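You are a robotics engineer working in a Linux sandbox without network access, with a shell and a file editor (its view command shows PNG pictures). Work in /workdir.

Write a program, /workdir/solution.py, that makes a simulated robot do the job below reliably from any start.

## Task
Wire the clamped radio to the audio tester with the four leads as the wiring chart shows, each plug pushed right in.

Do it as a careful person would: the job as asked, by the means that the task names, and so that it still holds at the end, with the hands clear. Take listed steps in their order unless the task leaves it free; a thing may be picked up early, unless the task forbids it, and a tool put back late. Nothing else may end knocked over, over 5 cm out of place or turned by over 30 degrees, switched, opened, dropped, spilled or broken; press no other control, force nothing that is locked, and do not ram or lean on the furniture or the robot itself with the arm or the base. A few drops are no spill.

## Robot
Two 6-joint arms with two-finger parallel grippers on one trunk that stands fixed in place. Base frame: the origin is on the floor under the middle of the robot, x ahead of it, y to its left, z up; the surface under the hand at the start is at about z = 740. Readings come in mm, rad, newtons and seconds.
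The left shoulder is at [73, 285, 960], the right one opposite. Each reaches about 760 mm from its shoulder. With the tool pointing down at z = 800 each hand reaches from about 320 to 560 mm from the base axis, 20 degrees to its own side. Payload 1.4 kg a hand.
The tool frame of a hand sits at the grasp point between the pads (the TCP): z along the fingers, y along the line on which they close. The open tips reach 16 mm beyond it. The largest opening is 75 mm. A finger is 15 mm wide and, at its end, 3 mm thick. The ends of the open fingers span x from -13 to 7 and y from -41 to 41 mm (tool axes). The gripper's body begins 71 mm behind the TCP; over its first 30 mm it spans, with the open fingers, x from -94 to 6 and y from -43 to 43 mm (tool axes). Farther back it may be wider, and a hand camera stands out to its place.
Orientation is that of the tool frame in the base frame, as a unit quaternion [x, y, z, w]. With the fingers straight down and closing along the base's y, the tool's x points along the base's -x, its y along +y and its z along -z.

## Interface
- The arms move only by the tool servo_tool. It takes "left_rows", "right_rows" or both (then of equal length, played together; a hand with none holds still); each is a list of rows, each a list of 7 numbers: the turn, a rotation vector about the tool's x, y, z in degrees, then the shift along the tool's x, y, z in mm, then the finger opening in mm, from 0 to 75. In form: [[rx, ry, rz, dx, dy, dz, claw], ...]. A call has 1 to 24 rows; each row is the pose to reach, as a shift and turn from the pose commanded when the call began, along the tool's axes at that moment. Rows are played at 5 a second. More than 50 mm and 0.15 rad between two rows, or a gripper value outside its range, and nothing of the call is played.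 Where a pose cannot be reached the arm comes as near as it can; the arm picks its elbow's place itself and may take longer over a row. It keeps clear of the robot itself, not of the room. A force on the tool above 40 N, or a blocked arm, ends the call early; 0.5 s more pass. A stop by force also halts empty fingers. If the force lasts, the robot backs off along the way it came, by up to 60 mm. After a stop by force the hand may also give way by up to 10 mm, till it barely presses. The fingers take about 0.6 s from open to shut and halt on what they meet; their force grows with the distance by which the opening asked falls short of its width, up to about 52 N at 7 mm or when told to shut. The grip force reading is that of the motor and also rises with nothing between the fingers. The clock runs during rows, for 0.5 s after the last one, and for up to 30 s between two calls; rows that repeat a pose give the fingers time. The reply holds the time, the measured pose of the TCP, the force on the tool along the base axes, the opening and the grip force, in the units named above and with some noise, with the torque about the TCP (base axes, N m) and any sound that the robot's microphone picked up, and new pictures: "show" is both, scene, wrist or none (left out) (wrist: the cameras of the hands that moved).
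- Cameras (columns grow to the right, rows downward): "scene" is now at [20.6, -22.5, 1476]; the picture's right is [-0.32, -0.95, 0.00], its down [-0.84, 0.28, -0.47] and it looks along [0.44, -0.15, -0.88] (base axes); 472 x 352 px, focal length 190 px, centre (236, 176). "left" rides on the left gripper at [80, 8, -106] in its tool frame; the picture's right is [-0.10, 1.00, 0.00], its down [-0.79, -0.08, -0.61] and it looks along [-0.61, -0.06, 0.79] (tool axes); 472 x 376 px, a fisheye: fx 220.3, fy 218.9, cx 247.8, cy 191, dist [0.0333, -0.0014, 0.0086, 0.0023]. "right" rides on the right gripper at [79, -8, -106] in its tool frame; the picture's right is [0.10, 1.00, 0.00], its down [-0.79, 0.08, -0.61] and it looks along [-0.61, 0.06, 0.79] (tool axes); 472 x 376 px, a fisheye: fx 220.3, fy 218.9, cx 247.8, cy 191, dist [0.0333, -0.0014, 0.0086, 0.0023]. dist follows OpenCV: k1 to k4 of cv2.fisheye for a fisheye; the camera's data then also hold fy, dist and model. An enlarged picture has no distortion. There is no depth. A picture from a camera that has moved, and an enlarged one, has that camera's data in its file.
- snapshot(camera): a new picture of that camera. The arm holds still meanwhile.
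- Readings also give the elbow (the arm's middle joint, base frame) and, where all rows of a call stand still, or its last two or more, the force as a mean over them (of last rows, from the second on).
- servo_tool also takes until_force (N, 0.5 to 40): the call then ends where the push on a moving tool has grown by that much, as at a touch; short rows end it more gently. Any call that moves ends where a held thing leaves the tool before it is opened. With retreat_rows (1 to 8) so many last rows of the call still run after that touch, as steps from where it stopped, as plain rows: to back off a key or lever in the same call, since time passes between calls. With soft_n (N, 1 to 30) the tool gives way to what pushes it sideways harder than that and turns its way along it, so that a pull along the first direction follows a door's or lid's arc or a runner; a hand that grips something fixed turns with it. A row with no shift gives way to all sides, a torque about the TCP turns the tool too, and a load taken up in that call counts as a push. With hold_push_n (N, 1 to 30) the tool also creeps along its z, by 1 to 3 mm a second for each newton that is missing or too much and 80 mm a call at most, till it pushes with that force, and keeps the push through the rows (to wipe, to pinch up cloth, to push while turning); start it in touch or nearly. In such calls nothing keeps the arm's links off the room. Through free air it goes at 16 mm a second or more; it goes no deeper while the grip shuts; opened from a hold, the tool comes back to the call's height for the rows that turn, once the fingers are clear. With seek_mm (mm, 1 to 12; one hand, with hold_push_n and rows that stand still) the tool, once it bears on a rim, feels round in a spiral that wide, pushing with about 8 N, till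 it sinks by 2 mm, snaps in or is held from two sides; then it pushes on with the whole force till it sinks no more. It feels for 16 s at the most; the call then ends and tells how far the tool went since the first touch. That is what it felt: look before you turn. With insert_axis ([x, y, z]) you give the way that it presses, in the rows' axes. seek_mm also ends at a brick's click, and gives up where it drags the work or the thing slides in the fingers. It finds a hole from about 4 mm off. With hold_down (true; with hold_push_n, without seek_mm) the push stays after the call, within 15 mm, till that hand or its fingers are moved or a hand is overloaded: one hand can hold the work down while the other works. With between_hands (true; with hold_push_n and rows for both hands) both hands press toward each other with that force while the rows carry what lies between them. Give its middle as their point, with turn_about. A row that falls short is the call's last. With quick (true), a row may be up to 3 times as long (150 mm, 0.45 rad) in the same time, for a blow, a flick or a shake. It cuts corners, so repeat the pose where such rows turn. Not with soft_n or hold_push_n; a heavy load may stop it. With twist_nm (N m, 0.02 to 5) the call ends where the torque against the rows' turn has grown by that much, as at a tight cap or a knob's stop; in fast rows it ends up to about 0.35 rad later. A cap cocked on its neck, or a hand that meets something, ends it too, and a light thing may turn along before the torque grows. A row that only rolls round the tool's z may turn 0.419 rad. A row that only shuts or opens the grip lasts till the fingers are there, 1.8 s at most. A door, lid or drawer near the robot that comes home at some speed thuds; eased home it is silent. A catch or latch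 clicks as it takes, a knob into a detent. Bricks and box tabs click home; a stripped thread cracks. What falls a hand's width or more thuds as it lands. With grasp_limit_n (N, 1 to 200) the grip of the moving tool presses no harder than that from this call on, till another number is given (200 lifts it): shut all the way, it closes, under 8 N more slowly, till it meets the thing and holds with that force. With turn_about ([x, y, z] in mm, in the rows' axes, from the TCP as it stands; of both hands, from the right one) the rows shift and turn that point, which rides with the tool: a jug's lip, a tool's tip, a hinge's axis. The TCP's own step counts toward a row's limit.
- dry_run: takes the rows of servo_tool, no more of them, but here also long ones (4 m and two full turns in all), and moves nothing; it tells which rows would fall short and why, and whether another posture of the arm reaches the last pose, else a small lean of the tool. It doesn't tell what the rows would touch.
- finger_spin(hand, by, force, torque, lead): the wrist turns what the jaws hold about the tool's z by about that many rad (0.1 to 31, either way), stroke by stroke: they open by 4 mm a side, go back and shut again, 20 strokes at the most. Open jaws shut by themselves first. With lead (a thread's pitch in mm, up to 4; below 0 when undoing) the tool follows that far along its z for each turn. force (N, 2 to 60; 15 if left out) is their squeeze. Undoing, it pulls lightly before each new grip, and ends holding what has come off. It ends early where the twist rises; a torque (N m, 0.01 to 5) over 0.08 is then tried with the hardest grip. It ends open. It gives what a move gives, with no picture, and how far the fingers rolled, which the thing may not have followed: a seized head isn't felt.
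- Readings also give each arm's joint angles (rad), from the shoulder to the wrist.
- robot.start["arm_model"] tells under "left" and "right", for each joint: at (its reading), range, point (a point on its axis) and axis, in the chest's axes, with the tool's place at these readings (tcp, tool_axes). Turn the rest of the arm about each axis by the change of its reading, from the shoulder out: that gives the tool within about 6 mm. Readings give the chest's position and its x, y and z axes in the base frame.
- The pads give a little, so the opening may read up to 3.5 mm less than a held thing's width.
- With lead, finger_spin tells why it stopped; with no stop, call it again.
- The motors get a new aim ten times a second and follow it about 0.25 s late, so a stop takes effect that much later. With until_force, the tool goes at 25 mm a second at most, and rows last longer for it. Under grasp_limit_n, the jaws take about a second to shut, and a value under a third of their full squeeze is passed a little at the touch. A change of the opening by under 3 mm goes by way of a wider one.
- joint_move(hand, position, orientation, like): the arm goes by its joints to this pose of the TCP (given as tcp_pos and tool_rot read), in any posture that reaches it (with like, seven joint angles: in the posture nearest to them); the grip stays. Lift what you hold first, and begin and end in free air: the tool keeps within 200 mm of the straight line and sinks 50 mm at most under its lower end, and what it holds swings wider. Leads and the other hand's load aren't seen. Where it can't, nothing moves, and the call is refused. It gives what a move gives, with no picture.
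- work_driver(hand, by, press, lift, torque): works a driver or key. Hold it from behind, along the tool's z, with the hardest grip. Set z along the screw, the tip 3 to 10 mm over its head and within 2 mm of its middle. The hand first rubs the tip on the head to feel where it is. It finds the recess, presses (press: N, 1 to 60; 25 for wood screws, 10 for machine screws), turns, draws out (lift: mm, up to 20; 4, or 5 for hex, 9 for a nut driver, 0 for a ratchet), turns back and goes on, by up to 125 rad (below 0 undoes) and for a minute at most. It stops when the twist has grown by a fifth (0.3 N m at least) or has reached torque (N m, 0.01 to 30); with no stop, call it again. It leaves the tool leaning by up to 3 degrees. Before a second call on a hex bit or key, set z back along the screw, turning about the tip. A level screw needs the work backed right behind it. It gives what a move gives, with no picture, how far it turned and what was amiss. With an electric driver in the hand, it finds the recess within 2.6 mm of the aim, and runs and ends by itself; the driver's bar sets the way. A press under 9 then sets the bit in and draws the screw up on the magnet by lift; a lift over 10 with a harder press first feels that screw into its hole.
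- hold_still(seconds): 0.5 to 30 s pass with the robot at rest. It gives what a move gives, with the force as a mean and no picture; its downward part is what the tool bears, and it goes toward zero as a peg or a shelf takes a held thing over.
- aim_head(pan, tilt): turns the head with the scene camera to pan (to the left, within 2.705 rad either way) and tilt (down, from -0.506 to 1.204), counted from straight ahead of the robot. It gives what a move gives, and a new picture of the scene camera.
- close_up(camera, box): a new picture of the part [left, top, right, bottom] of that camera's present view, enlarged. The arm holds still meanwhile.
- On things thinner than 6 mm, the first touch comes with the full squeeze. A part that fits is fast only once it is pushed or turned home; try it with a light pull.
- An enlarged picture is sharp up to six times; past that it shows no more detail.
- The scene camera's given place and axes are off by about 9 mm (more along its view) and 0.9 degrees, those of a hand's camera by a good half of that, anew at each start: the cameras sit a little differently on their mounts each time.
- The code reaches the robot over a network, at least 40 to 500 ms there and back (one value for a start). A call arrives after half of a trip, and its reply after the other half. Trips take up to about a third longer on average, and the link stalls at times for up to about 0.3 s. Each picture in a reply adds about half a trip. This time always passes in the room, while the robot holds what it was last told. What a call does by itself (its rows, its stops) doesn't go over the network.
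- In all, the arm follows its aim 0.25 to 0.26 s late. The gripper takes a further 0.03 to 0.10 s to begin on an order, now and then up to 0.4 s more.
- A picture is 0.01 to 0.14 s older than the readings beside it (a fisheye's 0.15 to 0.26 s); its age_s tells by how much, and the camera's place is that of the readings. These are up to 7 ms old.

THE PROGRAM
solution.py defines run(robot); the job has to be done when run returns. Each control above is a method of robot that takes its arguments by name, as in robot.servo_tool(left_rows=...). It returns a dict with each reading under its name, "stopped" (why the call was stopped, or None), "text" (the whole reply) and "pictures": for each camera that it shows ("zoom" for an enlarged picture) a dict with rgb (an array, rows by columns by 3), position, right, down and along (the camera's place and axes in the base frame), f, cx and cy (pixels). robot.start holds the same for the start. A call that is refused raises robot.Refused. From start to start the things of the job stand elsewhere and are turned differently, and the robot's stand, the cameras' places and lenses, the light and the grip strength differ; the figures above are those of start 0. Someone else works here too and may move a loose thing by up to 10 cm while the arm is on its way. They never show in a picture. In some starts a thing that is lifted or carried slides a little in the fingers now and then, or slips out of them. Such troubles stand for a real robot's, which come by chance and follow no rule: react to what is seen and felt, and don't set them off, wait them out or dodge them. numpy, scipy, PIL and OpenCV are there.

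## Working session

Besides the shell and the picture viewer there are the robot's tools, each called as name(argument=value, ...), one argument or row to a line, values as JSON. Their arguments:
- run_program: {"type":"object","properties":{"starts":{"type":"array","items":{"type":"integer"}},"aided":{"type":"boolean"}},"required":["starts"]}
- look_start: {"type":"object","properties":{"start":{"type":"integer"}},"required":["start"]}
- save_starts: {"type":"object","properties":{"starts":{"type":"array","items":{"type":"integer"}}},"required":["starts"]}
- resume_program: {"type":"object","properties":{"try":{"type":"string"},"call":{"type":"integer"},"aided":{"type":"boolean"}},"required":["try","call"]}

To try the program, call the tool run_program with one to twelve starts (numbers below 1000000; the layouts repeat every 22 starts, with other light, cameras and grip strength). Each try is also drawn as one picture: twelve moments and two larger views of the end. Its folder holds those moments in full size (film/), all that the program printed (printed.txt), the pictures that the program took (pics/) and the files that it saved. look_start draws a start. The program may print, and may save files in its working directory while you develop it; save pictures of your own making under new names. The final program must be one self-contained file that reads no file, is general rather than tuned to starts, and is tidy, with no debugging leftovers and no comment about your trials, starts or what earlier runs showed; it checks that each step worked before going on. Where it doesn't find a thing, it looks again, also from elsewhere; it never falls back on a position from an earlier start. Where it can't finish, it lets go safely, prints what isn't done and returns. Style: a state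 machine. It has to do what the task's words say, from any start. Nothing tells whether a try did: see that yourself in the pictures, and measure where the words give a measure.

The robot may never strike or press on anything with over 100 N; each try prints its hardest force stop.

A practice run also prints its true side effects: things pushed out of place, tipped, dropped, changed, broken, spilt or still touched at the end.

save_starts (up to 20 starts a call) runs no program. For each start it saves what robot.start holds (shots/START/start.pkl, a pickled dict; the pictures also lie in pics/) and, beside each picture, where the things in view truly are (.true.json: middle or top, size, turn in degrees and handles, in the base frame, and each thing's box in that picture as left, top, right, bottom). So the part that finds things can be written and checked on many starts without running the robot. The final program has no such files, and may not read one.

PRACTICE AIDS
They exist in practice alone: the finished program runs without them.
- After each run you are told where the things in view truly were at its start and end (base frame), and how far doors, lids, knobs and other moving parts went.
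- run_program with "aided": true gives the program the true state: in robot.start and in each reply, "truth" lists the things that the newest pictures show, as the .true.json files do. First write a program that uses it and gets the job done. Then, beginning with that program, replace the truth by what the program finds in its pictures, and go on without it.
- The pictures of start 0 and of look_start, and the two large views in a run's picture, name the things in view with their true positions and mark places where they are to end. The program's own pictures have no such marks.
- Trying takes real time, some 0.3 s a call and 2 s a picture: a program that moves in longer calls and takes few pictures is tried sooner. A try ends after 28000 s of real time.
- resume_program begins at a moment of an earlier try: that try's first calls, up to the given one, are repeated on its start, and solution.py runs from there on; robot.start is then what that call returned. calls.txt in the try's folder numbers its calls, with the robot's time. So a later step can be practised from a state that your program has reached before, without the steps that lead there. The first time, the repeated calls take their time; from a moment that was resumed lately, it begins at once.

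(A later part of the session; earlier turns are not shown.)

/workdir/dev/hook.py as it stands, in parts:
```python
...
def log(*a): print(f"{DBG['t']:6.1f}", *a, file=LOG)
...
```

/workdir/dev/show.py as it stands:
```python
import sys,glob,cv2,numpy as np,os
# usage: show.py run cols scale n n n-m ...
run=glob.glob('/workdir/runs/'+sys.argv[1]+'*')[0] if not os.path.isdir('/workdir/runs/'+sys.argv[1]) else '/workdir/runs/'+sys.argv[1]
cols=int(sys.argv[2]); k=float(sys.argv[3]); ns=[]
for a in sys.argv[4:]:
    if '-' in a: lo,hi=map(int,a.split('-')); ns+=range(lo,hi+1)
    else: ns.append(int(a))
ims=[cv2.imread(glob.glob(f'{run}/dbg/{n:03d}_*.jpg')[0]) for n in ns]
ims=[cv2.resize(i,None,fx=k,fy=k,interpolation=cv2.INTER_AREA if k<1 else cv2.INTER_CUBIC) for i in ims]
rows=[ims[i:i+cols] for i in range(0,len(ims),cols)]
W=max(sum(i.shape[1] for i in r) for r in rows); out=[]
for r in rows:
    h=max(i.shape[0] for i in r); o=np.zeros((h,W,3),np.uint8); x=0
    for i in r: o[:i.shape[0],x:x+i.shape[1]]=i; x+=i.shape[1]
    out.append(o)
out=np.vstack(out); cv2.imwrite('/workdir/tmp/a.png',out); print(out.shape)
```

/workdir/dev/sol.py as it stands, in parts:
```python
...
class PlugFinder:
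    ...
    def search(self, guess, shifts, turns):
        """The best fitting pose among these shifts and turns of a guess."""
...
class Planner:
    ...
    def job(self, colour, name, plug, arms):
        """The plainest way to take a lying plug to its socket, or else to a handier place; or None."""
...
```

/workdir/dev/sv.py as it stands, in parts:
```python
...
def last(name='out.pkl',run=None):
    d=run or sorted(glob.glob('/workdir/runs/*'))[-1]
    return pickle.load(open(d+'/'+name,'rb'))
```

```bash
cd /workdir && bash dev/brief.sh 021_start70 | tail -22; awk '/JOB tug/{f=1} f' runs/021_start70/log.txt | head -90 | cut -c1-170
```

```text
== 021_start70
17.1 [4] white right -> radio lean 35 roll -21 at [420.4 -89.3] 84 |bbbbb shut 16.9 8.2 h...E.P*. OK
65.5 [16] white right -> tester lean 35 roll 0 at [ 351.4 -336.8] -60 |bbb h...E.P*. OK
105.9 [26] yellow right -> tester lean 35 roll 0 at [ 321.4 -375.8] -90 |bbb h...E.P*. OK
147.9 [36] yellow right -> radio lean 35 roll 0 at [322.9  21.7] 78 |bbb h...E.P*. OK
194.0 [46] red right -> tester lean 35 roll 0 at [ 313.9 -528.8] -84 |b~~bb h...E.P*. OK
240.4 [56] red right -> radio lean 35 roll 0 at [289.9  -9.8] 90 |bbb h...E.P*. OK
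288.8 [66] tug black left [557.2 114.5] by [-200.    0.] | shut 1.9 0.1 !!tug no cable is between the fingers
318.3 [69] tug black right [399.1 127.6] by [-141.    51.3] |~ shut 3.1 5.5
356.9 [71] tug black left [452.6 103.9] by [-141.    51.3] | shut 2.2 53.9 !!tug no cable is between the fingers
381.7 [73] tug black left [471.2 100.3] by [-141.    51.3] | shut 2.2 54.0 !!tug no cable is between the fingers
406.1 [75] tug black left [475.7  99. ] by [-141.    51.3] | shut 2.2 53.9 !!tug no cable is between the fingers
431.1 [77] tug black left [454.8 100.3] by [-141.    51.3] | [stop] !!tug stopped in row 2 (left hand): the held thing left t
455.9 [79] black left -> radio lean 35 roll 0 at [535.9 155.2] 18 | [stop] !!approach stopped in row 12 (left hand): the force on th
471.5 [80] tug black left [497.6 100.7] by [-141.    51.3] | [stop] !!tug stopped in row 2 (left hand): the held thing left t
498.0 [82] black left -> radio lean 35 roll 0 at [535.9 155.2] 18 | [stop] !!approach stopped in row 8 (left hand): the force on the
512.5 [83] tug black left [476.7 100.1] by [-141.    51.3] | shut 2.2 53.6 !!tug no cable is between the fingers
538.0 [85] black left -> radio lean 35 roll 0 at [535.9 155.2] 18 | [stop] !!approach stopped in row 11 (left hand): the force on th
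553.4 [86] tug black left [475.9 100.3] by [-141.    51.3] | shut 3.0 4.9
580.4 [88] black left -> radio lean 35 roll 0 at [514.9 159.7] 6 | [stop] !!approach stopped in row 11 (left hand): the force on th
593.8 END seated 6 rounds 31 calls 357 pics 135 real 1137 cpu 189
 288.8 [66] JOB tug black left [557.2 114.5] by [-200.    0.]
 302.7   [67] offset [2.  0.2 5.3]
 302.7 TUG
 305.9   [68] cable [ 2.2  5.5 -1.1 -0.   0.  -0. ]
 309.7   stopped in row 10 (left hand): the force on the tool changed by as much as 
 312.2   shut 1.9 0.1
 312.2 !! tug Interrupted no cable is between the fingers
 312.2 RECOVER
 318.3 [69] JOB tug black right [399.1 127.6] by [-141.    51.3]
 318.3 TUG
 337.7   sway
 337.7   [70] cable [ 0.8 -3.6 -0.4  0.   0.  -0. ]
 341.2   stopped in row 9 (right hand): the force on the tool changed by as much as 
 343.5   shut 3.1 5.5
 356.9 [71] JOB tug black left [452.6 103.9] by [-141.    51.3]
 356.9 TUG
 370.4   [72] cable [-1.9  3.4  0.   0.   0.   0. ]
 373.8   stopped in row 9 (left hand): the force on the tool changed by as much as w
 376.0   shut 2.2 53.9
 376.0 !! tug Interrupted no cable is between the fingers
 376.0 RECOVER
 381.7 [73] JOB tug black left [471.2 100.3] by [-141.    51.3]
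 381.7 TUG
 394.4   [74] cable [-1.5  4.4  0.   0.   0.  -0. ]
 397.9   stopped in row 9 (left hand): the force on the tool changed by as much as w
 400.0   shut 2.2 54.0
 400.0 !! tug Interrupted no cable is between the fingers
 400.0 RECOVER
 406.1 [75] JOB tug black left [475.7  99. ] by [-141.    51.3]
 406.1 TUG
 419.6   [76] cable [-3.3  2.8  0.   0.   0.  -0. ]
 423.2   stopped in row 10 (left hand): the force on the tool changed by as much as 
 425.1   shut 2.2 53.9
 425.1 !! tug Interrupted no cable is between the fingers
 425.1 RECOVER
 431.1 [77] JOB tug black left [454.8 100.3] by [-141.    51.3]
 431.1 TUG
 444.5   [78] cable [-1.3  3.1  0.   0.   0.  -0. ]
 448.0   stopped in row 9 (left hand): the force on the tool changed by as much as w
 450.3   stopped in row 2 (left hand): the held thing left the tool; the commanded p
 450.3 !! tug Interrupted stopped in row 2 (left hand): the held thing left the tool; the commanded pose is now the measured one
 450.3 RECOVER
 455.9 [79] JOB black left -> radio cost 26.0 lean 35 roll 0 at [535.9 155.2] 18 true 544 155 747 yaw 14 tilt 90
 468.5   stopped in row 12 (left hand): the force on the tool passed its limit at 45
 468.5 !! approach Interrupted stopped in row 12 (left hand): the force on the tool passed its limit at 45 N (the readings are from after the stop); the commanded pose is
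 468.5 RECOVER
 471.5 [80] JOB tug black left [497.6 100.7] by [-141.    51.3]
 471.5 TUG
 485.5   [81] cable [-0.1  3.8  0.  -0.   0.  -0. ]
 489.3   stopped in row 11 (left hand): the force on the tool changed by as much as 
 492.0   stopped in row 2 (left hand): the held thing left the tool; the commanded p
 492.0 !! tug Interrupted stopped in row 2 (left hand): the held thing left the tool; the commanded pose is now the measured one
 492.0 RECOVER
 498.0 [82] JOB black left -> radio cost 26.8 lean 35 roll 0 at [535.9 155.2] 18 true 544 155 747 yaw 14 tilt 90
 509.7   stopped in row 8 (left hand): the force on the tool passed its limit at 40 
 509.7 !! approach Interrupted stopped in row 8 (left hand): the force on the tool passed its limit at 40 N (the readings are from after the stop); the commanded pose is 
 509.7 RECOVER
 512.5 [83] JOB tug black left [476.7 100.1] by [-141.    51.3]
 512.5 TUG
 526.1   [84] cable [-2.   4.9  0.   0.   0.   0. ]
 529.9   stopped in row 9 (left hand): the force on the tool changed by as much as w
 532.3   shut 2.2 53.6
 532.3 !! tug Interrupted no cable is between the fingers
 532.3 RECOVER
 538.0 [85] JOB black left -> radio cost 27.6 lean 35 roll 0 at [535.9 155.2] 18 true 544 155 747 yaw 15 tilt 90
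 550.6   stopped in row 11 (left hand): the force on the tool passed its limit at 45
 550.6 !! approach Interrupted stopped in row 11 (left hand): the force on the tool passed its limit at 45 N (the readings are from after the stop); the commanded pose is
 550.6 RECOVER
 553.4 [86] JOB tug black left [475.9 100.3] by [-141.    51.3]
 553.4 TUG
 566.3   [87] cable [ 0.1  5.  -0.  -0.  -0.  -0. ]
 570.0   stopped in row 10 (left hand): the force on the tool changed by as much as 
 572.1   shut 3.0 4.9
 580.4 [88] JOB black left -> radio cost 28.4 lean 35 roll 0 at [514.9 159.7] 6 true 525 158 747 yaw 5 tilt 90
 591.0   stopped in row 11 (left hand): the force on the tool passed its limit at 46
 591.0 !! approach Interrupted stopped in row 11 (left hand): the force on the tool passed its limit at 46 N (the readings are from after the stop); the commanded pose is
 591.0 RECOVER
 593.8 FINISH
 593.8 END seated 6 rounds 31 calls 357 pics 135 real 1137 cpu 189
```

```bash
cd /workdir && python3 dev/show.py 021_start70 4 0.8 66 68 69 70 71 72 79 88; grep -n "" runs/021_start70/calls.txt | awk -F: '$1>=268 && $1<=290' | cut -c1-260
```

```text
(756, 1827, 3)
268:268 406.2 s close_up
269:269 406.3 s close_up
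270:270 406.4 s close_up
271:271 418.7 s servo_tool
272:272 419.6 s servo_tool
273:273 419.7 s close_up
274:274 420.7 s servo_tool
275:275 423.2 s servo_tool
276:276 424.1 s servo_tool
277:277 425.1 s servo_tool
278:278 426.3 s servo_tool
279:279 427.9 s servo_tool
280:280 431.1 s servo_tool
281:281 431.3 s close_up
282:282 431.4 s close_up
283:283 431.4 s close_up
284:284 443.3 s servo_tool
285:285 444.5 s servo_tool
286:286 444.6 s close_up
287:287 445.6 s servo_tool
288:288 448.0 s servo_tool
289:289 448.9 s servo_tool
290:290 450.3 s servo_tool
```

View /workdir/tmp/a.png

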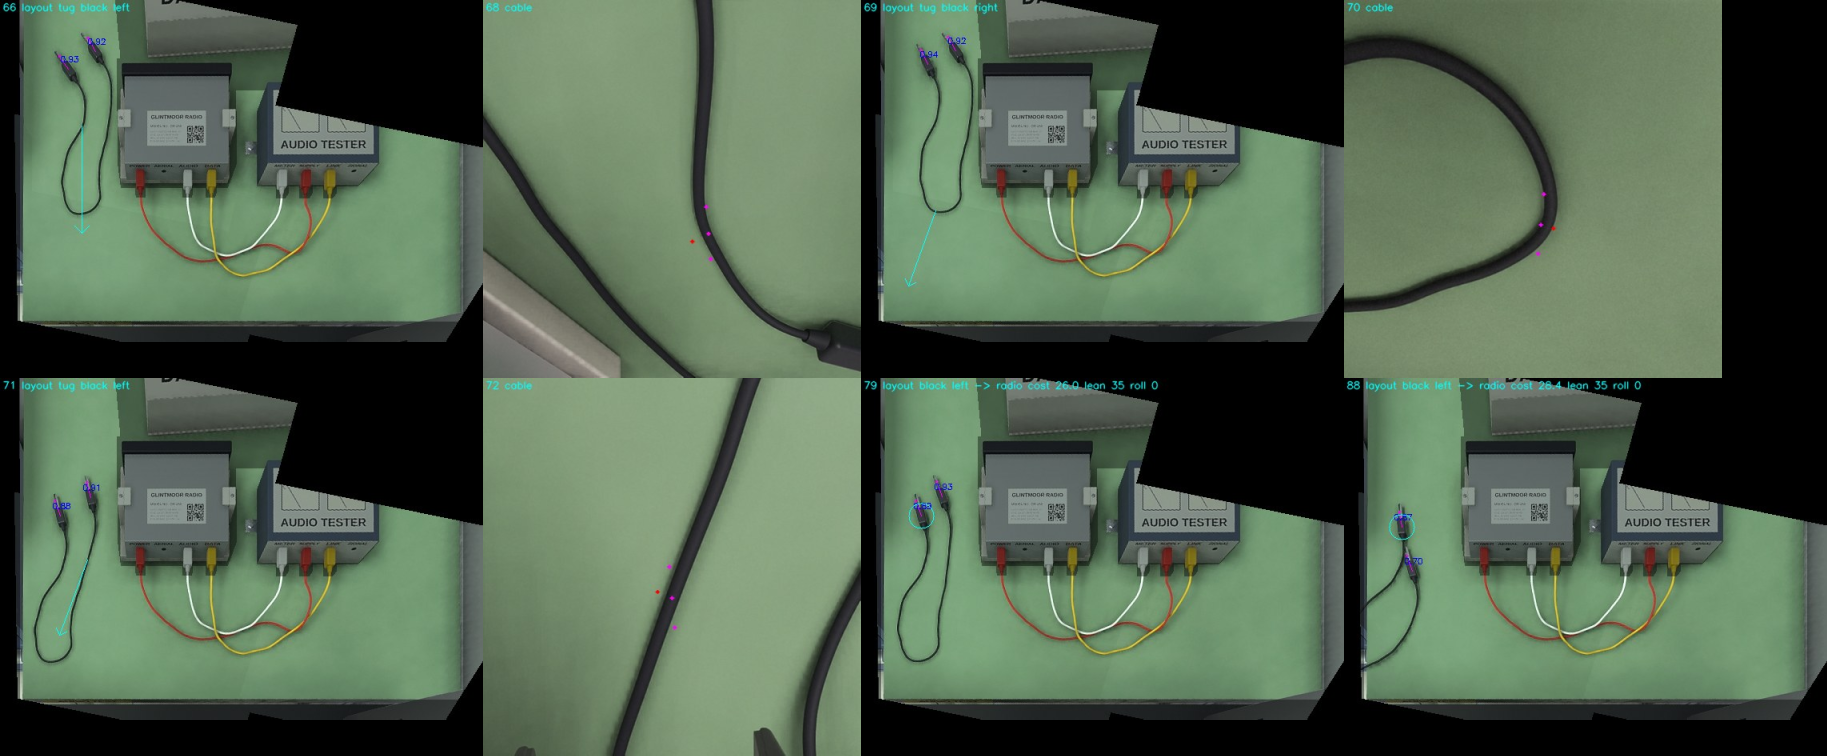

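```bash
cd /workdir && cat > dev/t_pinch.py <<'E'
import sys,glob,re,pickle,numpy as np
for d in sorted(glob.glob('/workdir/runs/'+sys.argv[1])):
    try: L=open(d+'/log.txt').read().split('\n')
    except: continue
    for i,l in enumerate(L):
        m=re.search(r'\[(\d+)\] cable',l)
        if m:
            p=pickle.load(open(glob.glob(f'{d}/dbg/{int(m[1]):03d}_cable.pkl')[0],'rb'))
            P=p['pinch']; job=[x for x in L[:i] if 'JOB' in x][-1]
            rest=[]
            for x in L[i+1:]:
                if 'JOB' in x or 'RECOVER' in x or 'END' in x: break
                rest.append(re.sub(r'\(.* hand\): the|force on the tool changed.*|stopped in','',x[7:]).strip()[:38])
            print(d[-11:],m[1],job.split()[5],P[:2,3].round(),'lean %.2f'%np.arccos(-P[2,2]),'yaw %d'%np.degrees(np.arctan2(-P[1,0],-P[0,0])),l.split('cable')[1][:14],rest)
E
python3 dev/t_pinch.py '02*'
```

```text
020_start58 80 left [518. 229.] lean 0.25 yaw -31  [-1.7  8.3  0 ['row 11', 'shut 3.0 7.7']
020_start69 121 left [567. 236.] lean 0.25 yaw -27  [-0.5  3.2  0 ['row 10', 'shut 3.2 6.6']
021_start70 68 left [557. 114.] lean 0.45 yaw -21  [ 2.2  5.5 -1 ['row 10', 'shut 1.9 0.1', '!! tug Interrupted no cable is between']
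021_start70 70 right [399. 128.] lean 0.45 yaw 71  [ 0.8 -3.6 -0 ['row 9', 'shut 3.1 5.5']
021_start70 72 left [453. 104.] lean 0.00 yaw 9  [-1.9  3.4  0 ['row 9', 'shut 2.2 53.9', '!! tug Interrupted no cable is between']
021_start70 74 left [471. 100.] lean 0.00 yaw 15  [-1.5  4.4  0 ['row 9', 'shut 2.2 54.0', '!! tug Interrupted no cable is between']
021_start70 76 left [476.  99.] lean 0.00 yaw 18  [-3.3  2.8  0 ['row 10', 'shut 2.2 53.9', '!! tug Interrupted no cable is between']
021_start70 78 left [455. 100.] lean 0.00 yaw 19  [-1.3  3.1  0 ['row 9', 'row 2  held thing left the tool; the c', '!! tug Interrupted  row 2  held thing ']
021_start70 81 left [498. 101.] lean 0.25 yaw -3  [-0.1  3.8  0 ['row 11', 'row 2  held thing left the tool; the c', '!! tug Interrupted  row 2  held thing ']
021_start70 84 left [477. 100.] lean 0.00 yaw 19  [-2.   4.9  0 ['row 9', 'shut 2.2 53.6', '!! tug Interrupted no cable is between']
021_start70 87 left [476. 100.] lean 0.25 yaw -1  [ 0.1  5.  -0 ['row 10', 'shut 3.0 4.9']
021_start72 86 left [391. 124.] lean 0.25 yaw -20  [ 0.3  4.7 -0 ['row 9', 'shut 2.8 9.5']
021_start80 82 left [542. 208.] lean 0.45 yaw -24  [-0.4  0.9  0 ['row 9', 'shut 2.8 5.9']
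021_start80 84 left [339. 212.] lean 0.00 yaw -70  [ 0.7  8.   0 ['row 8', 'shut 3.1 6.7']
021_start80 86 left [461. 220.] lean 0.00 yaw -4  [-1.6  3.9  0 ['row 9', 'row 2  held thing left the tool; the c', '!! tug Interrupted  row 2  held thing ']
021_start80 88 left [479. 219.] lean 0.00 yaw -8  [-0.8  3.5  0 ['row 10', 'shut 3.1 6.4']
021_start80 104 left [393. 240.] lean 0.25 yaw -39  [-0.6  6.5  0 ['row 9', 'shut 3.1 6.3']
021_start82 68 left [598. 174.] lean 0.45 yaw 10  [ 3.9 -7.1 -1 ['row 6', 'shut 2.3 0.0', '!! tug Interrupted no cable is between']
021_start91 78 left [601. 275.] lean 0.45 yaw 0  [-5.3 11.8  2 ['row 8', 'shut 2.1 0.0', '!! tug Interrupted no cable is between']
021_start91 80 left [419. 267.] lean 0.25 yaw -10  [-1.6 -6.1  0 ['row 6', 'row 2  held thing left the tool; the c', '!! tug Interrupted  row 2  held thing ']
021_start91 82 left [418. 270.] lean 0.25 yaw -19  [-1.5 -2.3  0 ['row 4', 'shut 2.6 21.9']
021_start91 84 left [312. 235.] lean 0.00 yaw -53  [ -2.6 -13.   ['row 8', 'shut 14.8 48.9', '!! tug Interrupted no cable is between']
021_start91 86 left [296. 210.] lean 0.00 yaw -48  [-1.5 -8.1  0 ['row 8', 'shut 14.6 38.3', '!! tug Interrupted no cable is between']
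021_start91 106 left [281. 182.] lean 0.00 yaw -60  [-5.  -3.4  0 ['row 9', 'shut 14.0 55.9', '!! tug Interrupted no cable is between']
021_start91 108 left [274. 197.] lean 0.00 yaw -57  [ 1.1 -3.1  0 ['row 8', 'shut 4.7 24.4']
021_start91 118 left [246. 234.] lean 0.00 yaw -78  [-0.3  1.4  0 ['row 8', 'row 2  held thing left the tool; the c', '!! tug Interrupted  row 2  held thing ']
021_start91 120 left [251. 233.] lean 0.00 yaw -77  [-0.4  1.1  0 ['row 8', 'row 2  held thing left the tool; the c', '!! tug Interrupted  row 2  held thing ']
021_start91 122 left [254. 232.] lean 0.00 yaw -78  [-0.3  0.7  0 ['row 8', 'row 2  held thing left the tool; the c', '!! tug Interrupted  row 2  held thing ']
```

```bash
cd /workdir && bash dev/brief.sh 021_start82 | tail -22 | cut -c1-200; bash dev/brief.sh 021_start91 | tail -22| cut -c1-200; bash dev/brief.sh 021_start80 | tail -16| cut -c1-200
```

```text
== 021_start82
~
22.8 [4] white right -> radio lean 35 roll 0 at [ 424. -127.] 96 |~b~bb h...E.P*. OK
81.4 [14] white right -> tester lean 35 roll 0 at [ 424.  -335.5] -60 |~bbb h....E.P*. OK
133.1 [25] yellow right -> tester lean 35 roll 0 at [ 401.5 -458.5] -90 |~b~~~bb h...E.P*. OK
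193.8 [35] yellow right -> radio lean 35 roll 0 at [296.5 -28. ] 132 |b~bb h...E.P.*. OK
257.4 [46] red right -> tester lean 35 roll 0 at [ 319.  -464.5] -84 |~~~bbb h...E.P*. OK
315.7 [56] red right -> radio lean 25 roll 0 at [343.   45.5] 114 |b~b~b h...E.P*. OK
375.6 [66] tug black left [598.2 173.9] by [-187.9  -68.4] | shut 2.3 0.0 !!tug no cable is between the fingers
407.1 [69] tug black left [579.7 116.1] by [-200.    0.] | [stop] !!tug stopped in row 14 (left hand): the force on the too
423.8 [70] tug black left [598.  173.8] by [-187.9  -68.4] | [stop] !!tug stopped in row 13 (left hand): the force on the too
441.1 [71] tug black left [579.4 116.2] by [-200.    0.] | [stop] !!tug stopped in row 14 (left hand): the force on the too
458.5 [72] tug black left [598.1 173.9] by [-187.9  -68.4] | [stop] !!tug stopped in row 14 (left hand): the force on the too
475.9 [73] tug black left [575.4 117.4] by [-200.    0.] | [stop] !!tug stopped in row 14 (left hand): the force on the too
493.8 [74] tug black left [598. 174.] by [-187.9  -68.4] | [stop] !!tug stopped in row 14 (left hand): the force on the too
511.5 [75] tug black left [579.7 116. ] by [-200.    0.] | [stop] !!tug stopped in row 9 (left hand): the force on the tool
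528.6 [76] tug black left [598.3 173.9] by [-187.9  -68.4] | [stop] !!tug stopped in row 14 (left hand): the force on the too
546.2 [77] tug black left [578.7 116.3] by [-200.    0.] | [stop] !!tug stopped in row 14 (left hand): the force on the too
563.8 [78] tug black left [618.  168.9] by [-187.9  -68.4] | [stop] !!tug stopped in row 11 (left hand): the force on the too
581.7 [79] tug black left [578.7 116.2] by [-200.    0.] | [stop] !!tug stopped in row 14 (left hand): the force on the too
600.1 END seated 6 rounds 31 calls 315 pics 135 real 1096 cpu 183
== 021_start91
20.3 [5] red right -> tester lean 30 roll 21 at [ 417.6 -323.9] -90 |bbb shut 17.4 12.3 h...E.P*~. OK
72.7 [15] red right -> radio lean 30 roll -7 at [389.1 171.1] 90 |bbbb h......E~.P*. OK
135.6 [29] yellow right -> radio lean 35 roll -21 at [413.1  18.1] 60 |bbbb shut 17.4 11.4 h...E.P.*. OK
192.5 [41] yellow right -> tester lean 20 roll 0 at [ 393.6 -352.4] -84 |~b~~~b~b h~...E.P*. OK
255.9 [51] white right -> radio lean 35 roll 0 at [374.1  58.6] 90 |~bbbb h....E.P*. OK
313.8 [63] white right -> tester lean 35 roll 0 at [ 351.6 -220.4] -60 |bbbb~b h....E.P*. OK
368.9 [76] tug black left [601.3 274.7] by [-187.9  -68.4] | shut 2.1 0.0 !!tug no cable is between the fingers
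400.6 [79] tug black left [418.8 267. ] by [-84.3 -70.7] | [stop] !!tug stopped in row 2 (left hand): the held thing left t
426.3 [81] tug black left [417.9 270.2] by [-84.3 -70.7] | shut 2.6 21.9
453.8 [83] tug black left [312.3 234.9] by [ -26.  -147.7] |~ !!tug no cable is between the fingers
484.3 [85] tug black left [295.6 209.8] by [-12.2  68.9] |~ !!tug no cable is between the fingers
513.5 [87] black left -> radio RELAY lean 0 roll -14 spot [384.1 207.1] 0 at [291.6 211.6] -18 |b replanned (array([ 20., -21.]), False) ~~~b~~~b~~~b~b~~~b~~~bb !!grasp the fingers do not get down to 
593.6 [96] black right -> radio lean 20 roll -14 at [285.6 226.6] 156 |~~~b replanned (array([ 35., -21.]), False) ~~~BBB~~~B~~~B~B~B !!grasp the fingers do not get down to the plug
675.9 [105] tug black left [280.9 182.5] by [-12.2 -68.9] | !!tug no cable is between the fingers
702.5 [107] tug black left [274.1 196.8] by [-12.2 -68.9] | shut 4.7 24.4
732.8 [109] black left -> radio RELAY lean 0 roll -14 spot [384.1 207.1] 0 at [279.6 237.1] -30 |bb~b~bb shut 17.7 10.5 laid
778.3 [115] black left -> radio RELAY lean 10 roll 0 back spot [296.1 232.1] 74 at [377.1 204.1] -174 |B
795.4 [117] tug black left [246.1 234.1] by [  26.  -147.7] | [stop] !!tug stopped in row 2 (left hand): the held thing left t
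824.1 [119] tug black left [251.3 232.9] by [  26.  -147.7] | [stop] !!tug stopped in row 2 (left hand): the held thing left t
851.5 [121] tug black left [254.4 231.7] by [  26.  -147.7] | [stop] !!tug stopped in row 2 (left hand): the held thing left t
878.8 END seated 6 rounds 31 calls 522 pics 212 real 2056 cpu 194
67.8 [16] white right -> tester lean 35 roll 7 at [ 409.8 -201.1] -42 |bbb h...E.P*. OK
108.2 [26] yellow right -> radio lean 35 roll 0 at [358.8 155.9] 78 |bbbb h....E.P.*. OK
159.6 [39] yellow left -> tester RELAY lean 45 roll 0 spot [ 358.8 -212.6] -34 at [ 259.8 -270.1] -114 |~~~b~~~b~~~b laid
224.5 [44] yellow right -> tester lean 20 roll 0 at [ 354.3 -213.1] -24 |bbb h...E.P*. OK
263.0 [54] red right -> tester lean 35 roll 0 at [ 301.8 -417.1] -84 |b~bbb h....E.P*. OK
308.4 [66] red right -> radio lean 25 roll 0 at [265.8  89.9] 72 |bbbb h.......E.P*. OK
360.0 [81] tug black left [541.9 208.2] by [-187.9   68.4] |~ shut 2.8 5.9
389.5 [83] tug black left [338.6 212.4] by [-84.3  70.7] | shut 3.1 6.7
418.1 [85] tug black left [460.9 219.9] by [-141.    51.3] | [stop] !!tug stopped in row 2 (left hand): the held thing left t
441.9 [87] tug black left [479.4 219. ] by [-141.    51.3] | shut 3.1 6.4
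468.0 [89] black left -> radio lean 35 roll 0 at [424.8 275.9] 0 |bbbbbbbb !!grasp the fingers do not get down to the plug
492.2 [98] black left -> radio lean 35 roll 0 at [424.8 275.9] 0 |bbb H !!carry the plug is not seen in the fingers [note] [note]
524.3 [103] tug black left [393.5 239.7] by [-70.   0.] | shut 3.1 6.3
550.2 [105] black left -> radio lean 35 roll 0 at [390.3 241.4] 36 |bbbb h......E.P*. OK
596.6 [119] black right -> tester lean 20 roll -7 at [330.3  61.4] -30 |bbb h....E.P*. OK [stop] !!choose stopped in row 9 (right hand): the arm was block w1.0 r1.0 r1.0 b1.0 b1.0 y1.0 y1.0 w1.0
641.2 END seated 8 rounds 21 calls 460 pics 187 real 1403 cpu 171
```

```bash
cd /workdir && ls runs/021_start82/film runs/021_start82/pics | head -30; grep -n "stopped" runs/021_start82/log.txt | head -20 | cut -c1-200; sed -n 250,275p runs/021_start82/calls.txt; cat runs/021_start82/printed.txt | head -30 | cut -c1-300
```

```text
runs/021_start82/film:
00_0s.png
01_24s.png
02_54s.png
03_81s.png
04_110s.png
05_145s.png
06_180s.png
07_233s.png
08_299s.png
09_371s.png
10_490s.png
11_600s.png

runs/021_start82/pics:
000_left.json
000_left.png
000_right.json
000_right.png
000_scene.json
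000_scene.png
003_scene.json
003_scene.png
004_zoom.json
004_zoom.png
005_zoom.json
005_zoom.png
006_zoom.json
006_zoom.png
010_zoom.json
123: 398.3   stopped in row 6 (left hand): the force on the tool changed by as much as w
129: 420.2   stopped in row 14 (left hand): the force on the tool passed its limit at 44
130: 420.2 !! tug Interrupted stopped in row 14 (left hand): the force on the tool passed its limit at 44 N (the readings are from after the stop); the commanded pose is now the measured one
134: 437.3   stopped in row 13 (left hand): the force on the tool passed its limit at 50
135: 437.3 !! tug Interrupted stopped in row 13 (left hand): the force on the tool passed its limit at 50 N (the readings are from after the stop); the commanded pose is now the measured one
139: 454.7   stopped in row 14 (left hand): the force on the tool passed its limit at 42
140: 454.7 !! tug Interrupted stopped in row 14 (left hand): the force on the tool passed its limit at 42 N (the readings are from after the stop); the commanded pose is now the measured one
144: 472.3   stopped in row 14 (left hand): the force on the tool passed its limit at 47
145: 472.3 !! tug Interrupted stopped in row 14 (left hand): the force on the tool passed its limit at 47 N (the readings are from after the stop); the commanded pose is now the measured one
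149: 490.0   stopped in row 14 (left hand): the force on the tool passed its limit at 42
150: 490.0 !! tug Interrupted stopped in row 14 (left hand): the force on the tool passed its limit at 42 N (the readings are from after the stop); the commanded pose is now the measured one
154: 507.7   stopped in row 14 (left hand): the force on the tool passed its limit at 44
155: 507.7 !! tug Interrupted stopped in row 14 (left hand): the force on the tool passed its limit at 44 N (the readings are from after the stop); the commanded pose is now the measured one
159: 524.9   stopped in row 9 (left hand): the force on the tool passed its limit at 40 
160: 524.9 !! tug Interrupted stopped in row 9 (left hand): the force on the tool passed its limit at 40 N (the readings are from after the stop); the commanded pose is now the measured one
164: 542.6   stopped in row 14 (left hand): the force on the tool passed its limit at 43
165: 542.6 !! tug Interrupted stopped in row 14 (left hand): the force on the tool passed its limit at 43 N (the readings are from after the stop); the commanded pose is now the measured one
169: 560.2   stopped in row 14 (left hand): the force on the tool passed its limit at 43
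170: 560.2 !! tug Interrupted stopped in row 14 (left hand): the force on the tool passed its limit at 43 N (the readings are from after the stop); the commanded pose is now the measured one
174: 577.5   stopped in row 11 (left hand): the force on the tool passed its limit at 40
250 407.8 s close_up
251 408.1 s close_up
252 420.2 s servo_tool
253 421.4 s servo_tool
254 423.8 s servo_tool
255 424.0 s close_up
256 424.4 s close_up
257 424.8 s close_up
258 437.3 s servo_tool
259 438.6 s servo_tool
260 441.1 s servo_tool
261 441.3 s close_up
262 441.7 s close_up
263 442.0 s close_up
264 454.7 s servo_tool
265 456.1 s servo_tool
266 458.5 s servo_tool
267 458.7 s close_up
268 459.1 s close_up
269 459.5 s close_up
270 472.3 s servo_tool
271 473.4 s servo_tool
272 475.9 s servo_tool
273 476.1 s close_up
274 476.5 s close_up
275 476.9 s close_up
TUG: no cable is between the fingers
TUG: stopped in row 14 (left hand): the force on the tool passed its limit at 44 N (the readings are from after the stop); the commanded pose is now the measured one
TUG: stopped in row 13 (left hand): the force on the tool passed its limit at 50 N (the readings are from after the stop); the commanded pose is now the measured one
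TUG: stopped in row 14 (left hand): the force on the tool passed its limit at 42 N (the readings are from after the stop); the commanded pose is now the measured one
TUG: stopped in row 14 (left hand): the force on the tool passed its limit at 47 N (the readings are from after the stop); the commanded pose is now the measured one
TUG: stopped in row 14 (left hand): the force on the tool passed its limit at 42 N (the readings are from after the stop); the commanded pose is now the measured one
TUG: stopped in row 14 (left hand): the force on the tool passed its limit at 44 N (the readings are from after the stop); the commanded pose is now the measured one
TUG: stopped in row 9 (left hand): the force on the tool passed its limit at 40 N (the readings are from after the stop); the commanded pose is now the measured one
TUG: stopped in row 14 (left hand): the force on the tool passed its limit at 43 N (the readings are from after the stop); the commanded pose is now the measured one
TUG: stopped in row 14 (left hand): the force on the tool passed its limit at 43 N (the readings are from after the stop); the commanded pose is now the measured one
TUG: stopped in row 11 (left hand): the force on the tool passed its limit at 40 N (the readings are from after the stop); the commanded pose is now the measured one
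TUG: stopped in row 14 (left hand): the force on the tool passed its limit at 42 N (the readings are from after the stop); the commanded pose is now the measured one
Not done: the black lead is not in the radio.
Not done: the black lead is not in the tester.
```

View /workdir/runs/021_start82/film.png

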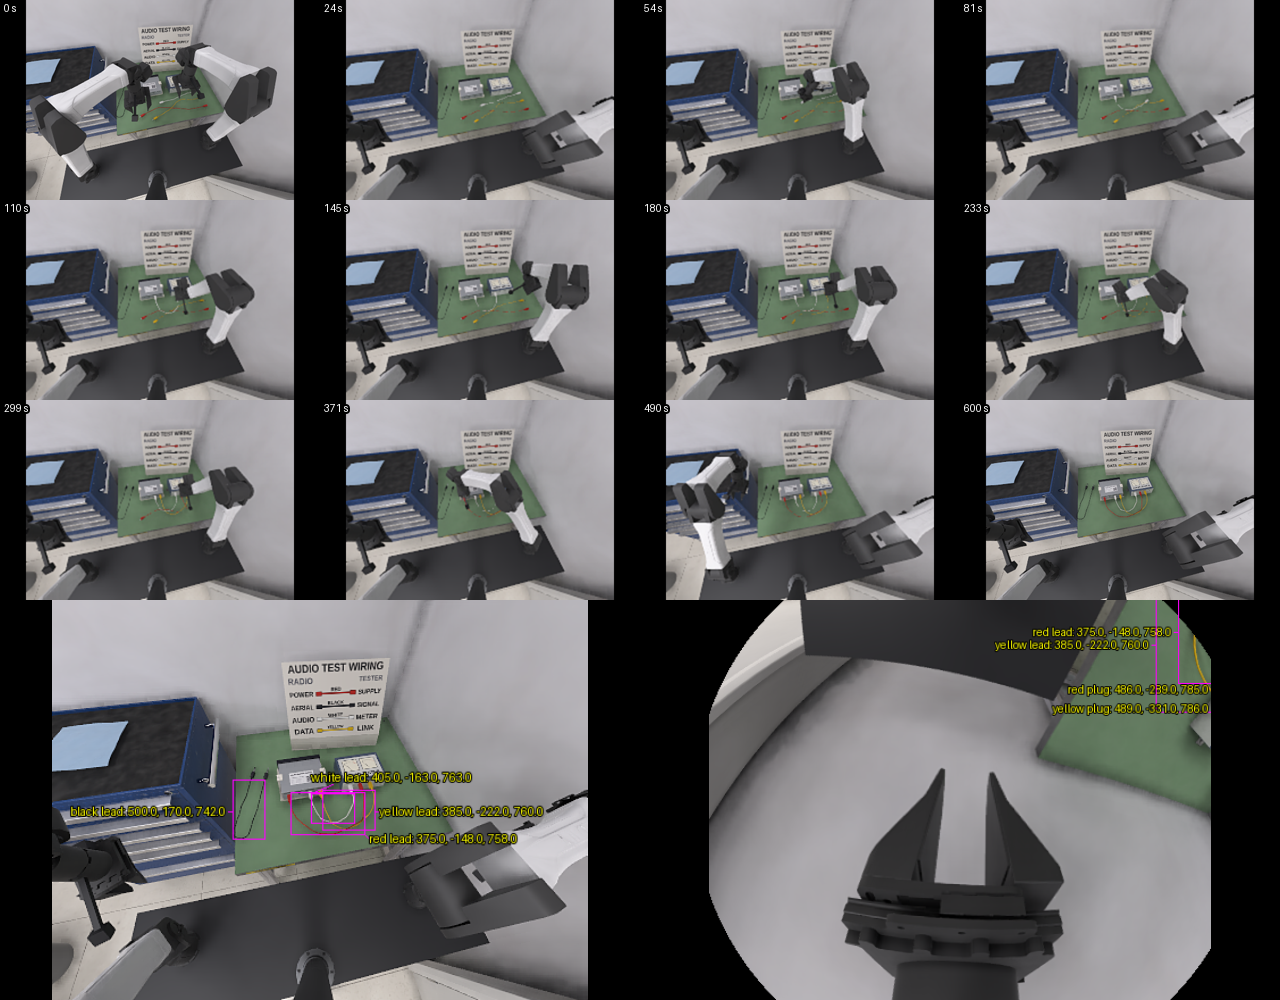

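```bash
cd /workdir && cat dev/t_plan2.py; cat dev/t_still.py | head -40; ls dev shots | head -120
```

```text
import sys; sys.path.insert(0,'/workdir/dev')
from t_track import *
class FakeRobot:
    def __init__(s,n): s.start=pickle.load(open(f'/workdir/shots/{n%22}/start.pkl','rb'))
def load_plan(f):
    d=pickle.load(open(f,'rb')); n=int(f.split('start')[1].split('/')[0]); R=FakeRobot(n)
    arms=[Arm(R,s) for s in ('right','left')]; b=Bench(*d['layout']['bench'])
    L=Layout.__new__(Layout); L.bench=b; L.rgb=d['layout']['rgb']; L.seen=d['layout']['seen']
    maps=colour_maps(L.rgb,np.array(MAT_RGB)); L.maps={c:(maps[c]*L.seen).astype(np.float32) for c in COLOURS}; L.bare=np.clip(maps["mat"]+maps["red"]+maps["yellow"],0,1).astype(np.float32)
    W=Workplace(b,{k:Panel(k,T) for k,T in d['panels'].items()}); W.sockets=d['sockets']; W.seated=d['seated']
    return Planner(W,L,arms)
def tell(j):
    if j is None: return 'None'
    s=f'{type(j).__name__} {j.cost:.1f} {j.colour} {j.unit} {j.arm.side} '
    if isinstance(j,Tug): return s+f'{j.pinch[:2,3].round()} by {j.pull[:2].round()}'
    s+=f'at {j.plug[:2,3].round()} {np.degrees(heading(j.plug)):.0f} lean {np.degrees(j.hold.lean):.0f} roll {np.degrees(j.hold.roll):.0f}'+' back'*j.hold.backward
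    return s+('' if j.spot is None else f' spot {j.spot[:2,3].round()} {np.degrees(heading(j.spot)):.0f}')
if __name__=='__main__':
    run=glob.glob('/workdir/runs/'+sys.argv[1]+'*')[0]
    for n in sys.argv[2:]:
        P=load_plan(f'{run}/dbg/{int(n):03d}_layout.pkl'); t=time.time(); j=P.choose()
        print(n,tell(j),'face %.0f'%P.work.face_x,'%.1fs'%(time.time()-t))
import sys; sys.path.insert(0,'dev')
from t_plan2 import *
np.set_printoptions(precision=1,suppress=True,linewidth=200)
R=[]
for run in sorted(glob.glob('runs/'+sys.argv[1])):
    M=pickle.load(open(f'{run}/dbg/moves.pkl','rb')); A={s:Arm(FakeRobot(int(run.split('start')[1])),s) for s in ('left','right')}
    last={m['n']:m for m in M}; rows=[]
    for n,m in last.items():
        f=glob.glob(f'{run}/dbg/{n+1:03d}_bench.pkl')+glob.glob(f'{run}/dbg/{n+1:03d}_sight.pkl')+glob.glob(f'{run}/dbg/{n+1:03d}_hand.pkl')
        if f and m['state'] in('grasp','line_up','approach','carry'):
            d=pickle.load(open(f[0],'rb')); rows.append((n+1,m['side'],m['q'][2],d['tool'][:3,3]-A[m['side']].forward(m['q'])[0][:3,3],m['state']))
    for s in ('left','right'):
        r=[x for x in rows if x[1]==s]
        if r:
            med=np.median([x[3] for x in r],0)
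            for x in r:
                e=norm(x[3]-med); R.append((x[2],e))
                if e>1.2: print(run[5:],x[0],x[4],s,'%.2f'%x[2],x[3]-med)
R=np.array(R)
for lo,hi in ((0,.7),(.7,1),(1,1.4),(1.4,3)): e=R[(R[:,0]>=lo)&(R[:,0]<hi),1]; print(lo,hi,len(e),np.percentile(e,[50,90,100]).round(2).tolist())
dev:
__pycache__
base.py
brief.sh
build.sh
draw.py
gt.py
hook.py
parts
parts_018
parts_019
parts_020
show.py
sol.py
sol_020.py
sub.py
sv.py
t_bench.py
t_black.py
t_chain.py
t_depth.py
t_gt.py
t_hand.py
t_lag.py
t_moves.py
t_pinch.py
t_plan2.py
t_still.py
t_tips.py
t_track.py
t_tug.py
t_units.py
top.py
vis.py

shots:
0
1
10
11
12
13
14
15
16
17
18
19
2
20
21
3
4
5
6
7
8
9
```

```bash
cd /workdir && cat > dev/t_sway.py <<'E'
import sys,re; sys.path.insert(0,'dev')
from t_plan2 import *
np.set_printoptions(precision=2,suppress=True,linewidth=200)
rows=[]
for run in sorted(glob.glob('runs/'+sys.argv[1])):
    if not os.path.exists(f'{run}/dbg/moves.pkl'): continue
    M=pickle.load(open(f'{run}/dbg/moves.pkl','rb')); last={m['n']:m for m in M}
    k=0
    for l in open(run+'/log.txt'):
        if l[7:].strip()=='sway': k+=1
        m=re.match(r'\s+\[(\d+)\] (\w+)',l[6:])
        if m:
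            n=int(m[1])
            if n-1 in last: rows.append((run[-2:],n,m[2],last[n-1]['side'],k,last[n-1]['q'],last[n-1]['dist']))
            k=0
for r in rows:
    if r[4]>=int(sys.argv[2]): print(*r)
Q=np.array([r[5] for r in rows]); K=np.array([r[4] for r in rows])
for j,edges in ((1,(-1,-.3,0,.3,.6,.9,2)),(2,(0,.7,1,1.3,1.6,1.9,2.2,3)),(3,(-2,0,.4,.8,1.2,1.6,3)),(4,(0,.8,1.2,1.5,1.8,2.2,4))):
    print('joint',j,[(lo,int(((Q[:,j]>=lo)&(Q[:,j]<hi)).sum()),round(float(K[(Q[:,j]>=lo)&(Q[:,j]<hi)].mean()),2)) for lo,hi in zip(edges,edges[1:]) if ((Q[:,j]>=lo)&(Q[:,j]<hi)).any()])
E
python3 dev/t_sway.py '021*' 2
```

```text
70 48 bench right 2 [-0.56  0.36  2.35  0.05  2.06  0.87] 46.95186930522128
72 39 bench right 3 [ 0.24  0.37  2.51 -0.08  2.11  1.62] 17.911659155658178
72 51 bench right 2 [ 0.8   0.74  1.8   0.31  1.03 -1.02] 17.454154865137042
72 63 bench right 3 [ 0.57  0.32  2.14  0.37  1.03 -1.03] 51.87547961412522
80 41 bench left 3 [ 1.11  1.06  0.97  0.54  1.   -0.7 ] 57.98635237828012
80 42 bench left 3 [ 1.09  1.21  0.84  0.57  0.96 -0.79] 45.70177674333969
80 43 bench left 3 [ 1.09  1.25  0.85  0.51  0.96 -0.77] 24.38793451199146
82 27 bench right 3 [-0.24  0.57  1.98  0.48  2.17  1.34] 45.80942230606242
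82 47 bench right 3 [-0.37  0.14  2.39  0.3   2.1   1.01] 52.36733255710223
91 43 bench right 3 [-0.11  0.48  2.04  0.53  1.91  1.34] 45.6089874246186
91 89 bench left 3 [ 0.09  0.28  2.44  0.28  1.08 -0.48] 41.721365423789685
91 90 bench left 3 [ 0.07  0.38  2.39  0.31  1.07 -0.59] 18.276848675344652
91 91 bench left 3 [ 0.05  0.37  2.4   0.3   1.05 -0.62] 6.951444292252582
91 93 bench left 3 [ 0.03  0.37  2.41  0.3   1.05 -0.64] 3.8783258214329894
91 94 bench left 3 [ 0.02  0.37  2.41  0.32  1.05 -0.66] 6.376610486469511
91 97 bench right 3 [ 1.11  1.17  0.71  1.07  1.21 -1.61] 54.3632906862648
91 98 bench right 3 [ 1.11  1.11  1.03  0.59  0.99 -1.48] 61.17423888978798
91 101 bench right 3 [ 1.11  1.11  1.04  0.58  0.99 -1.48] 9.93063186346852
91 102 bench right 3 [ 1.11  1.11  1.04  0.58  0.99 -1.48] 4.718206424437903
joint 1 [(-1, 84, 0.0), (-0.3, 4, 0.0), (0, 81, 0.16), (0.3, 189, 0.22), (0.6, 82, 0.15), (0.9, 50, 0.52)]
joint 2 [(0, 1, 0.0), (0.7, 16, 0.75), (1, 41, 0.32), (1.3, 40, 0.12), (1.6, 68, 0.19), (1.9, 129, 0.12), (2.2, 195, 0.18)]
joint 3 [(-2, 92, 0.07), (0, 130, 0.29), (0.4, 113, 0.37), (0.8, 147, 0.05), (1.2, 8, 0.0)]
joint 4 [(0.8, 44, 1.09), (1.2, 39, 0.21), (1.5, 265, 0.04), (1.8, 142, 0.18)]
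```

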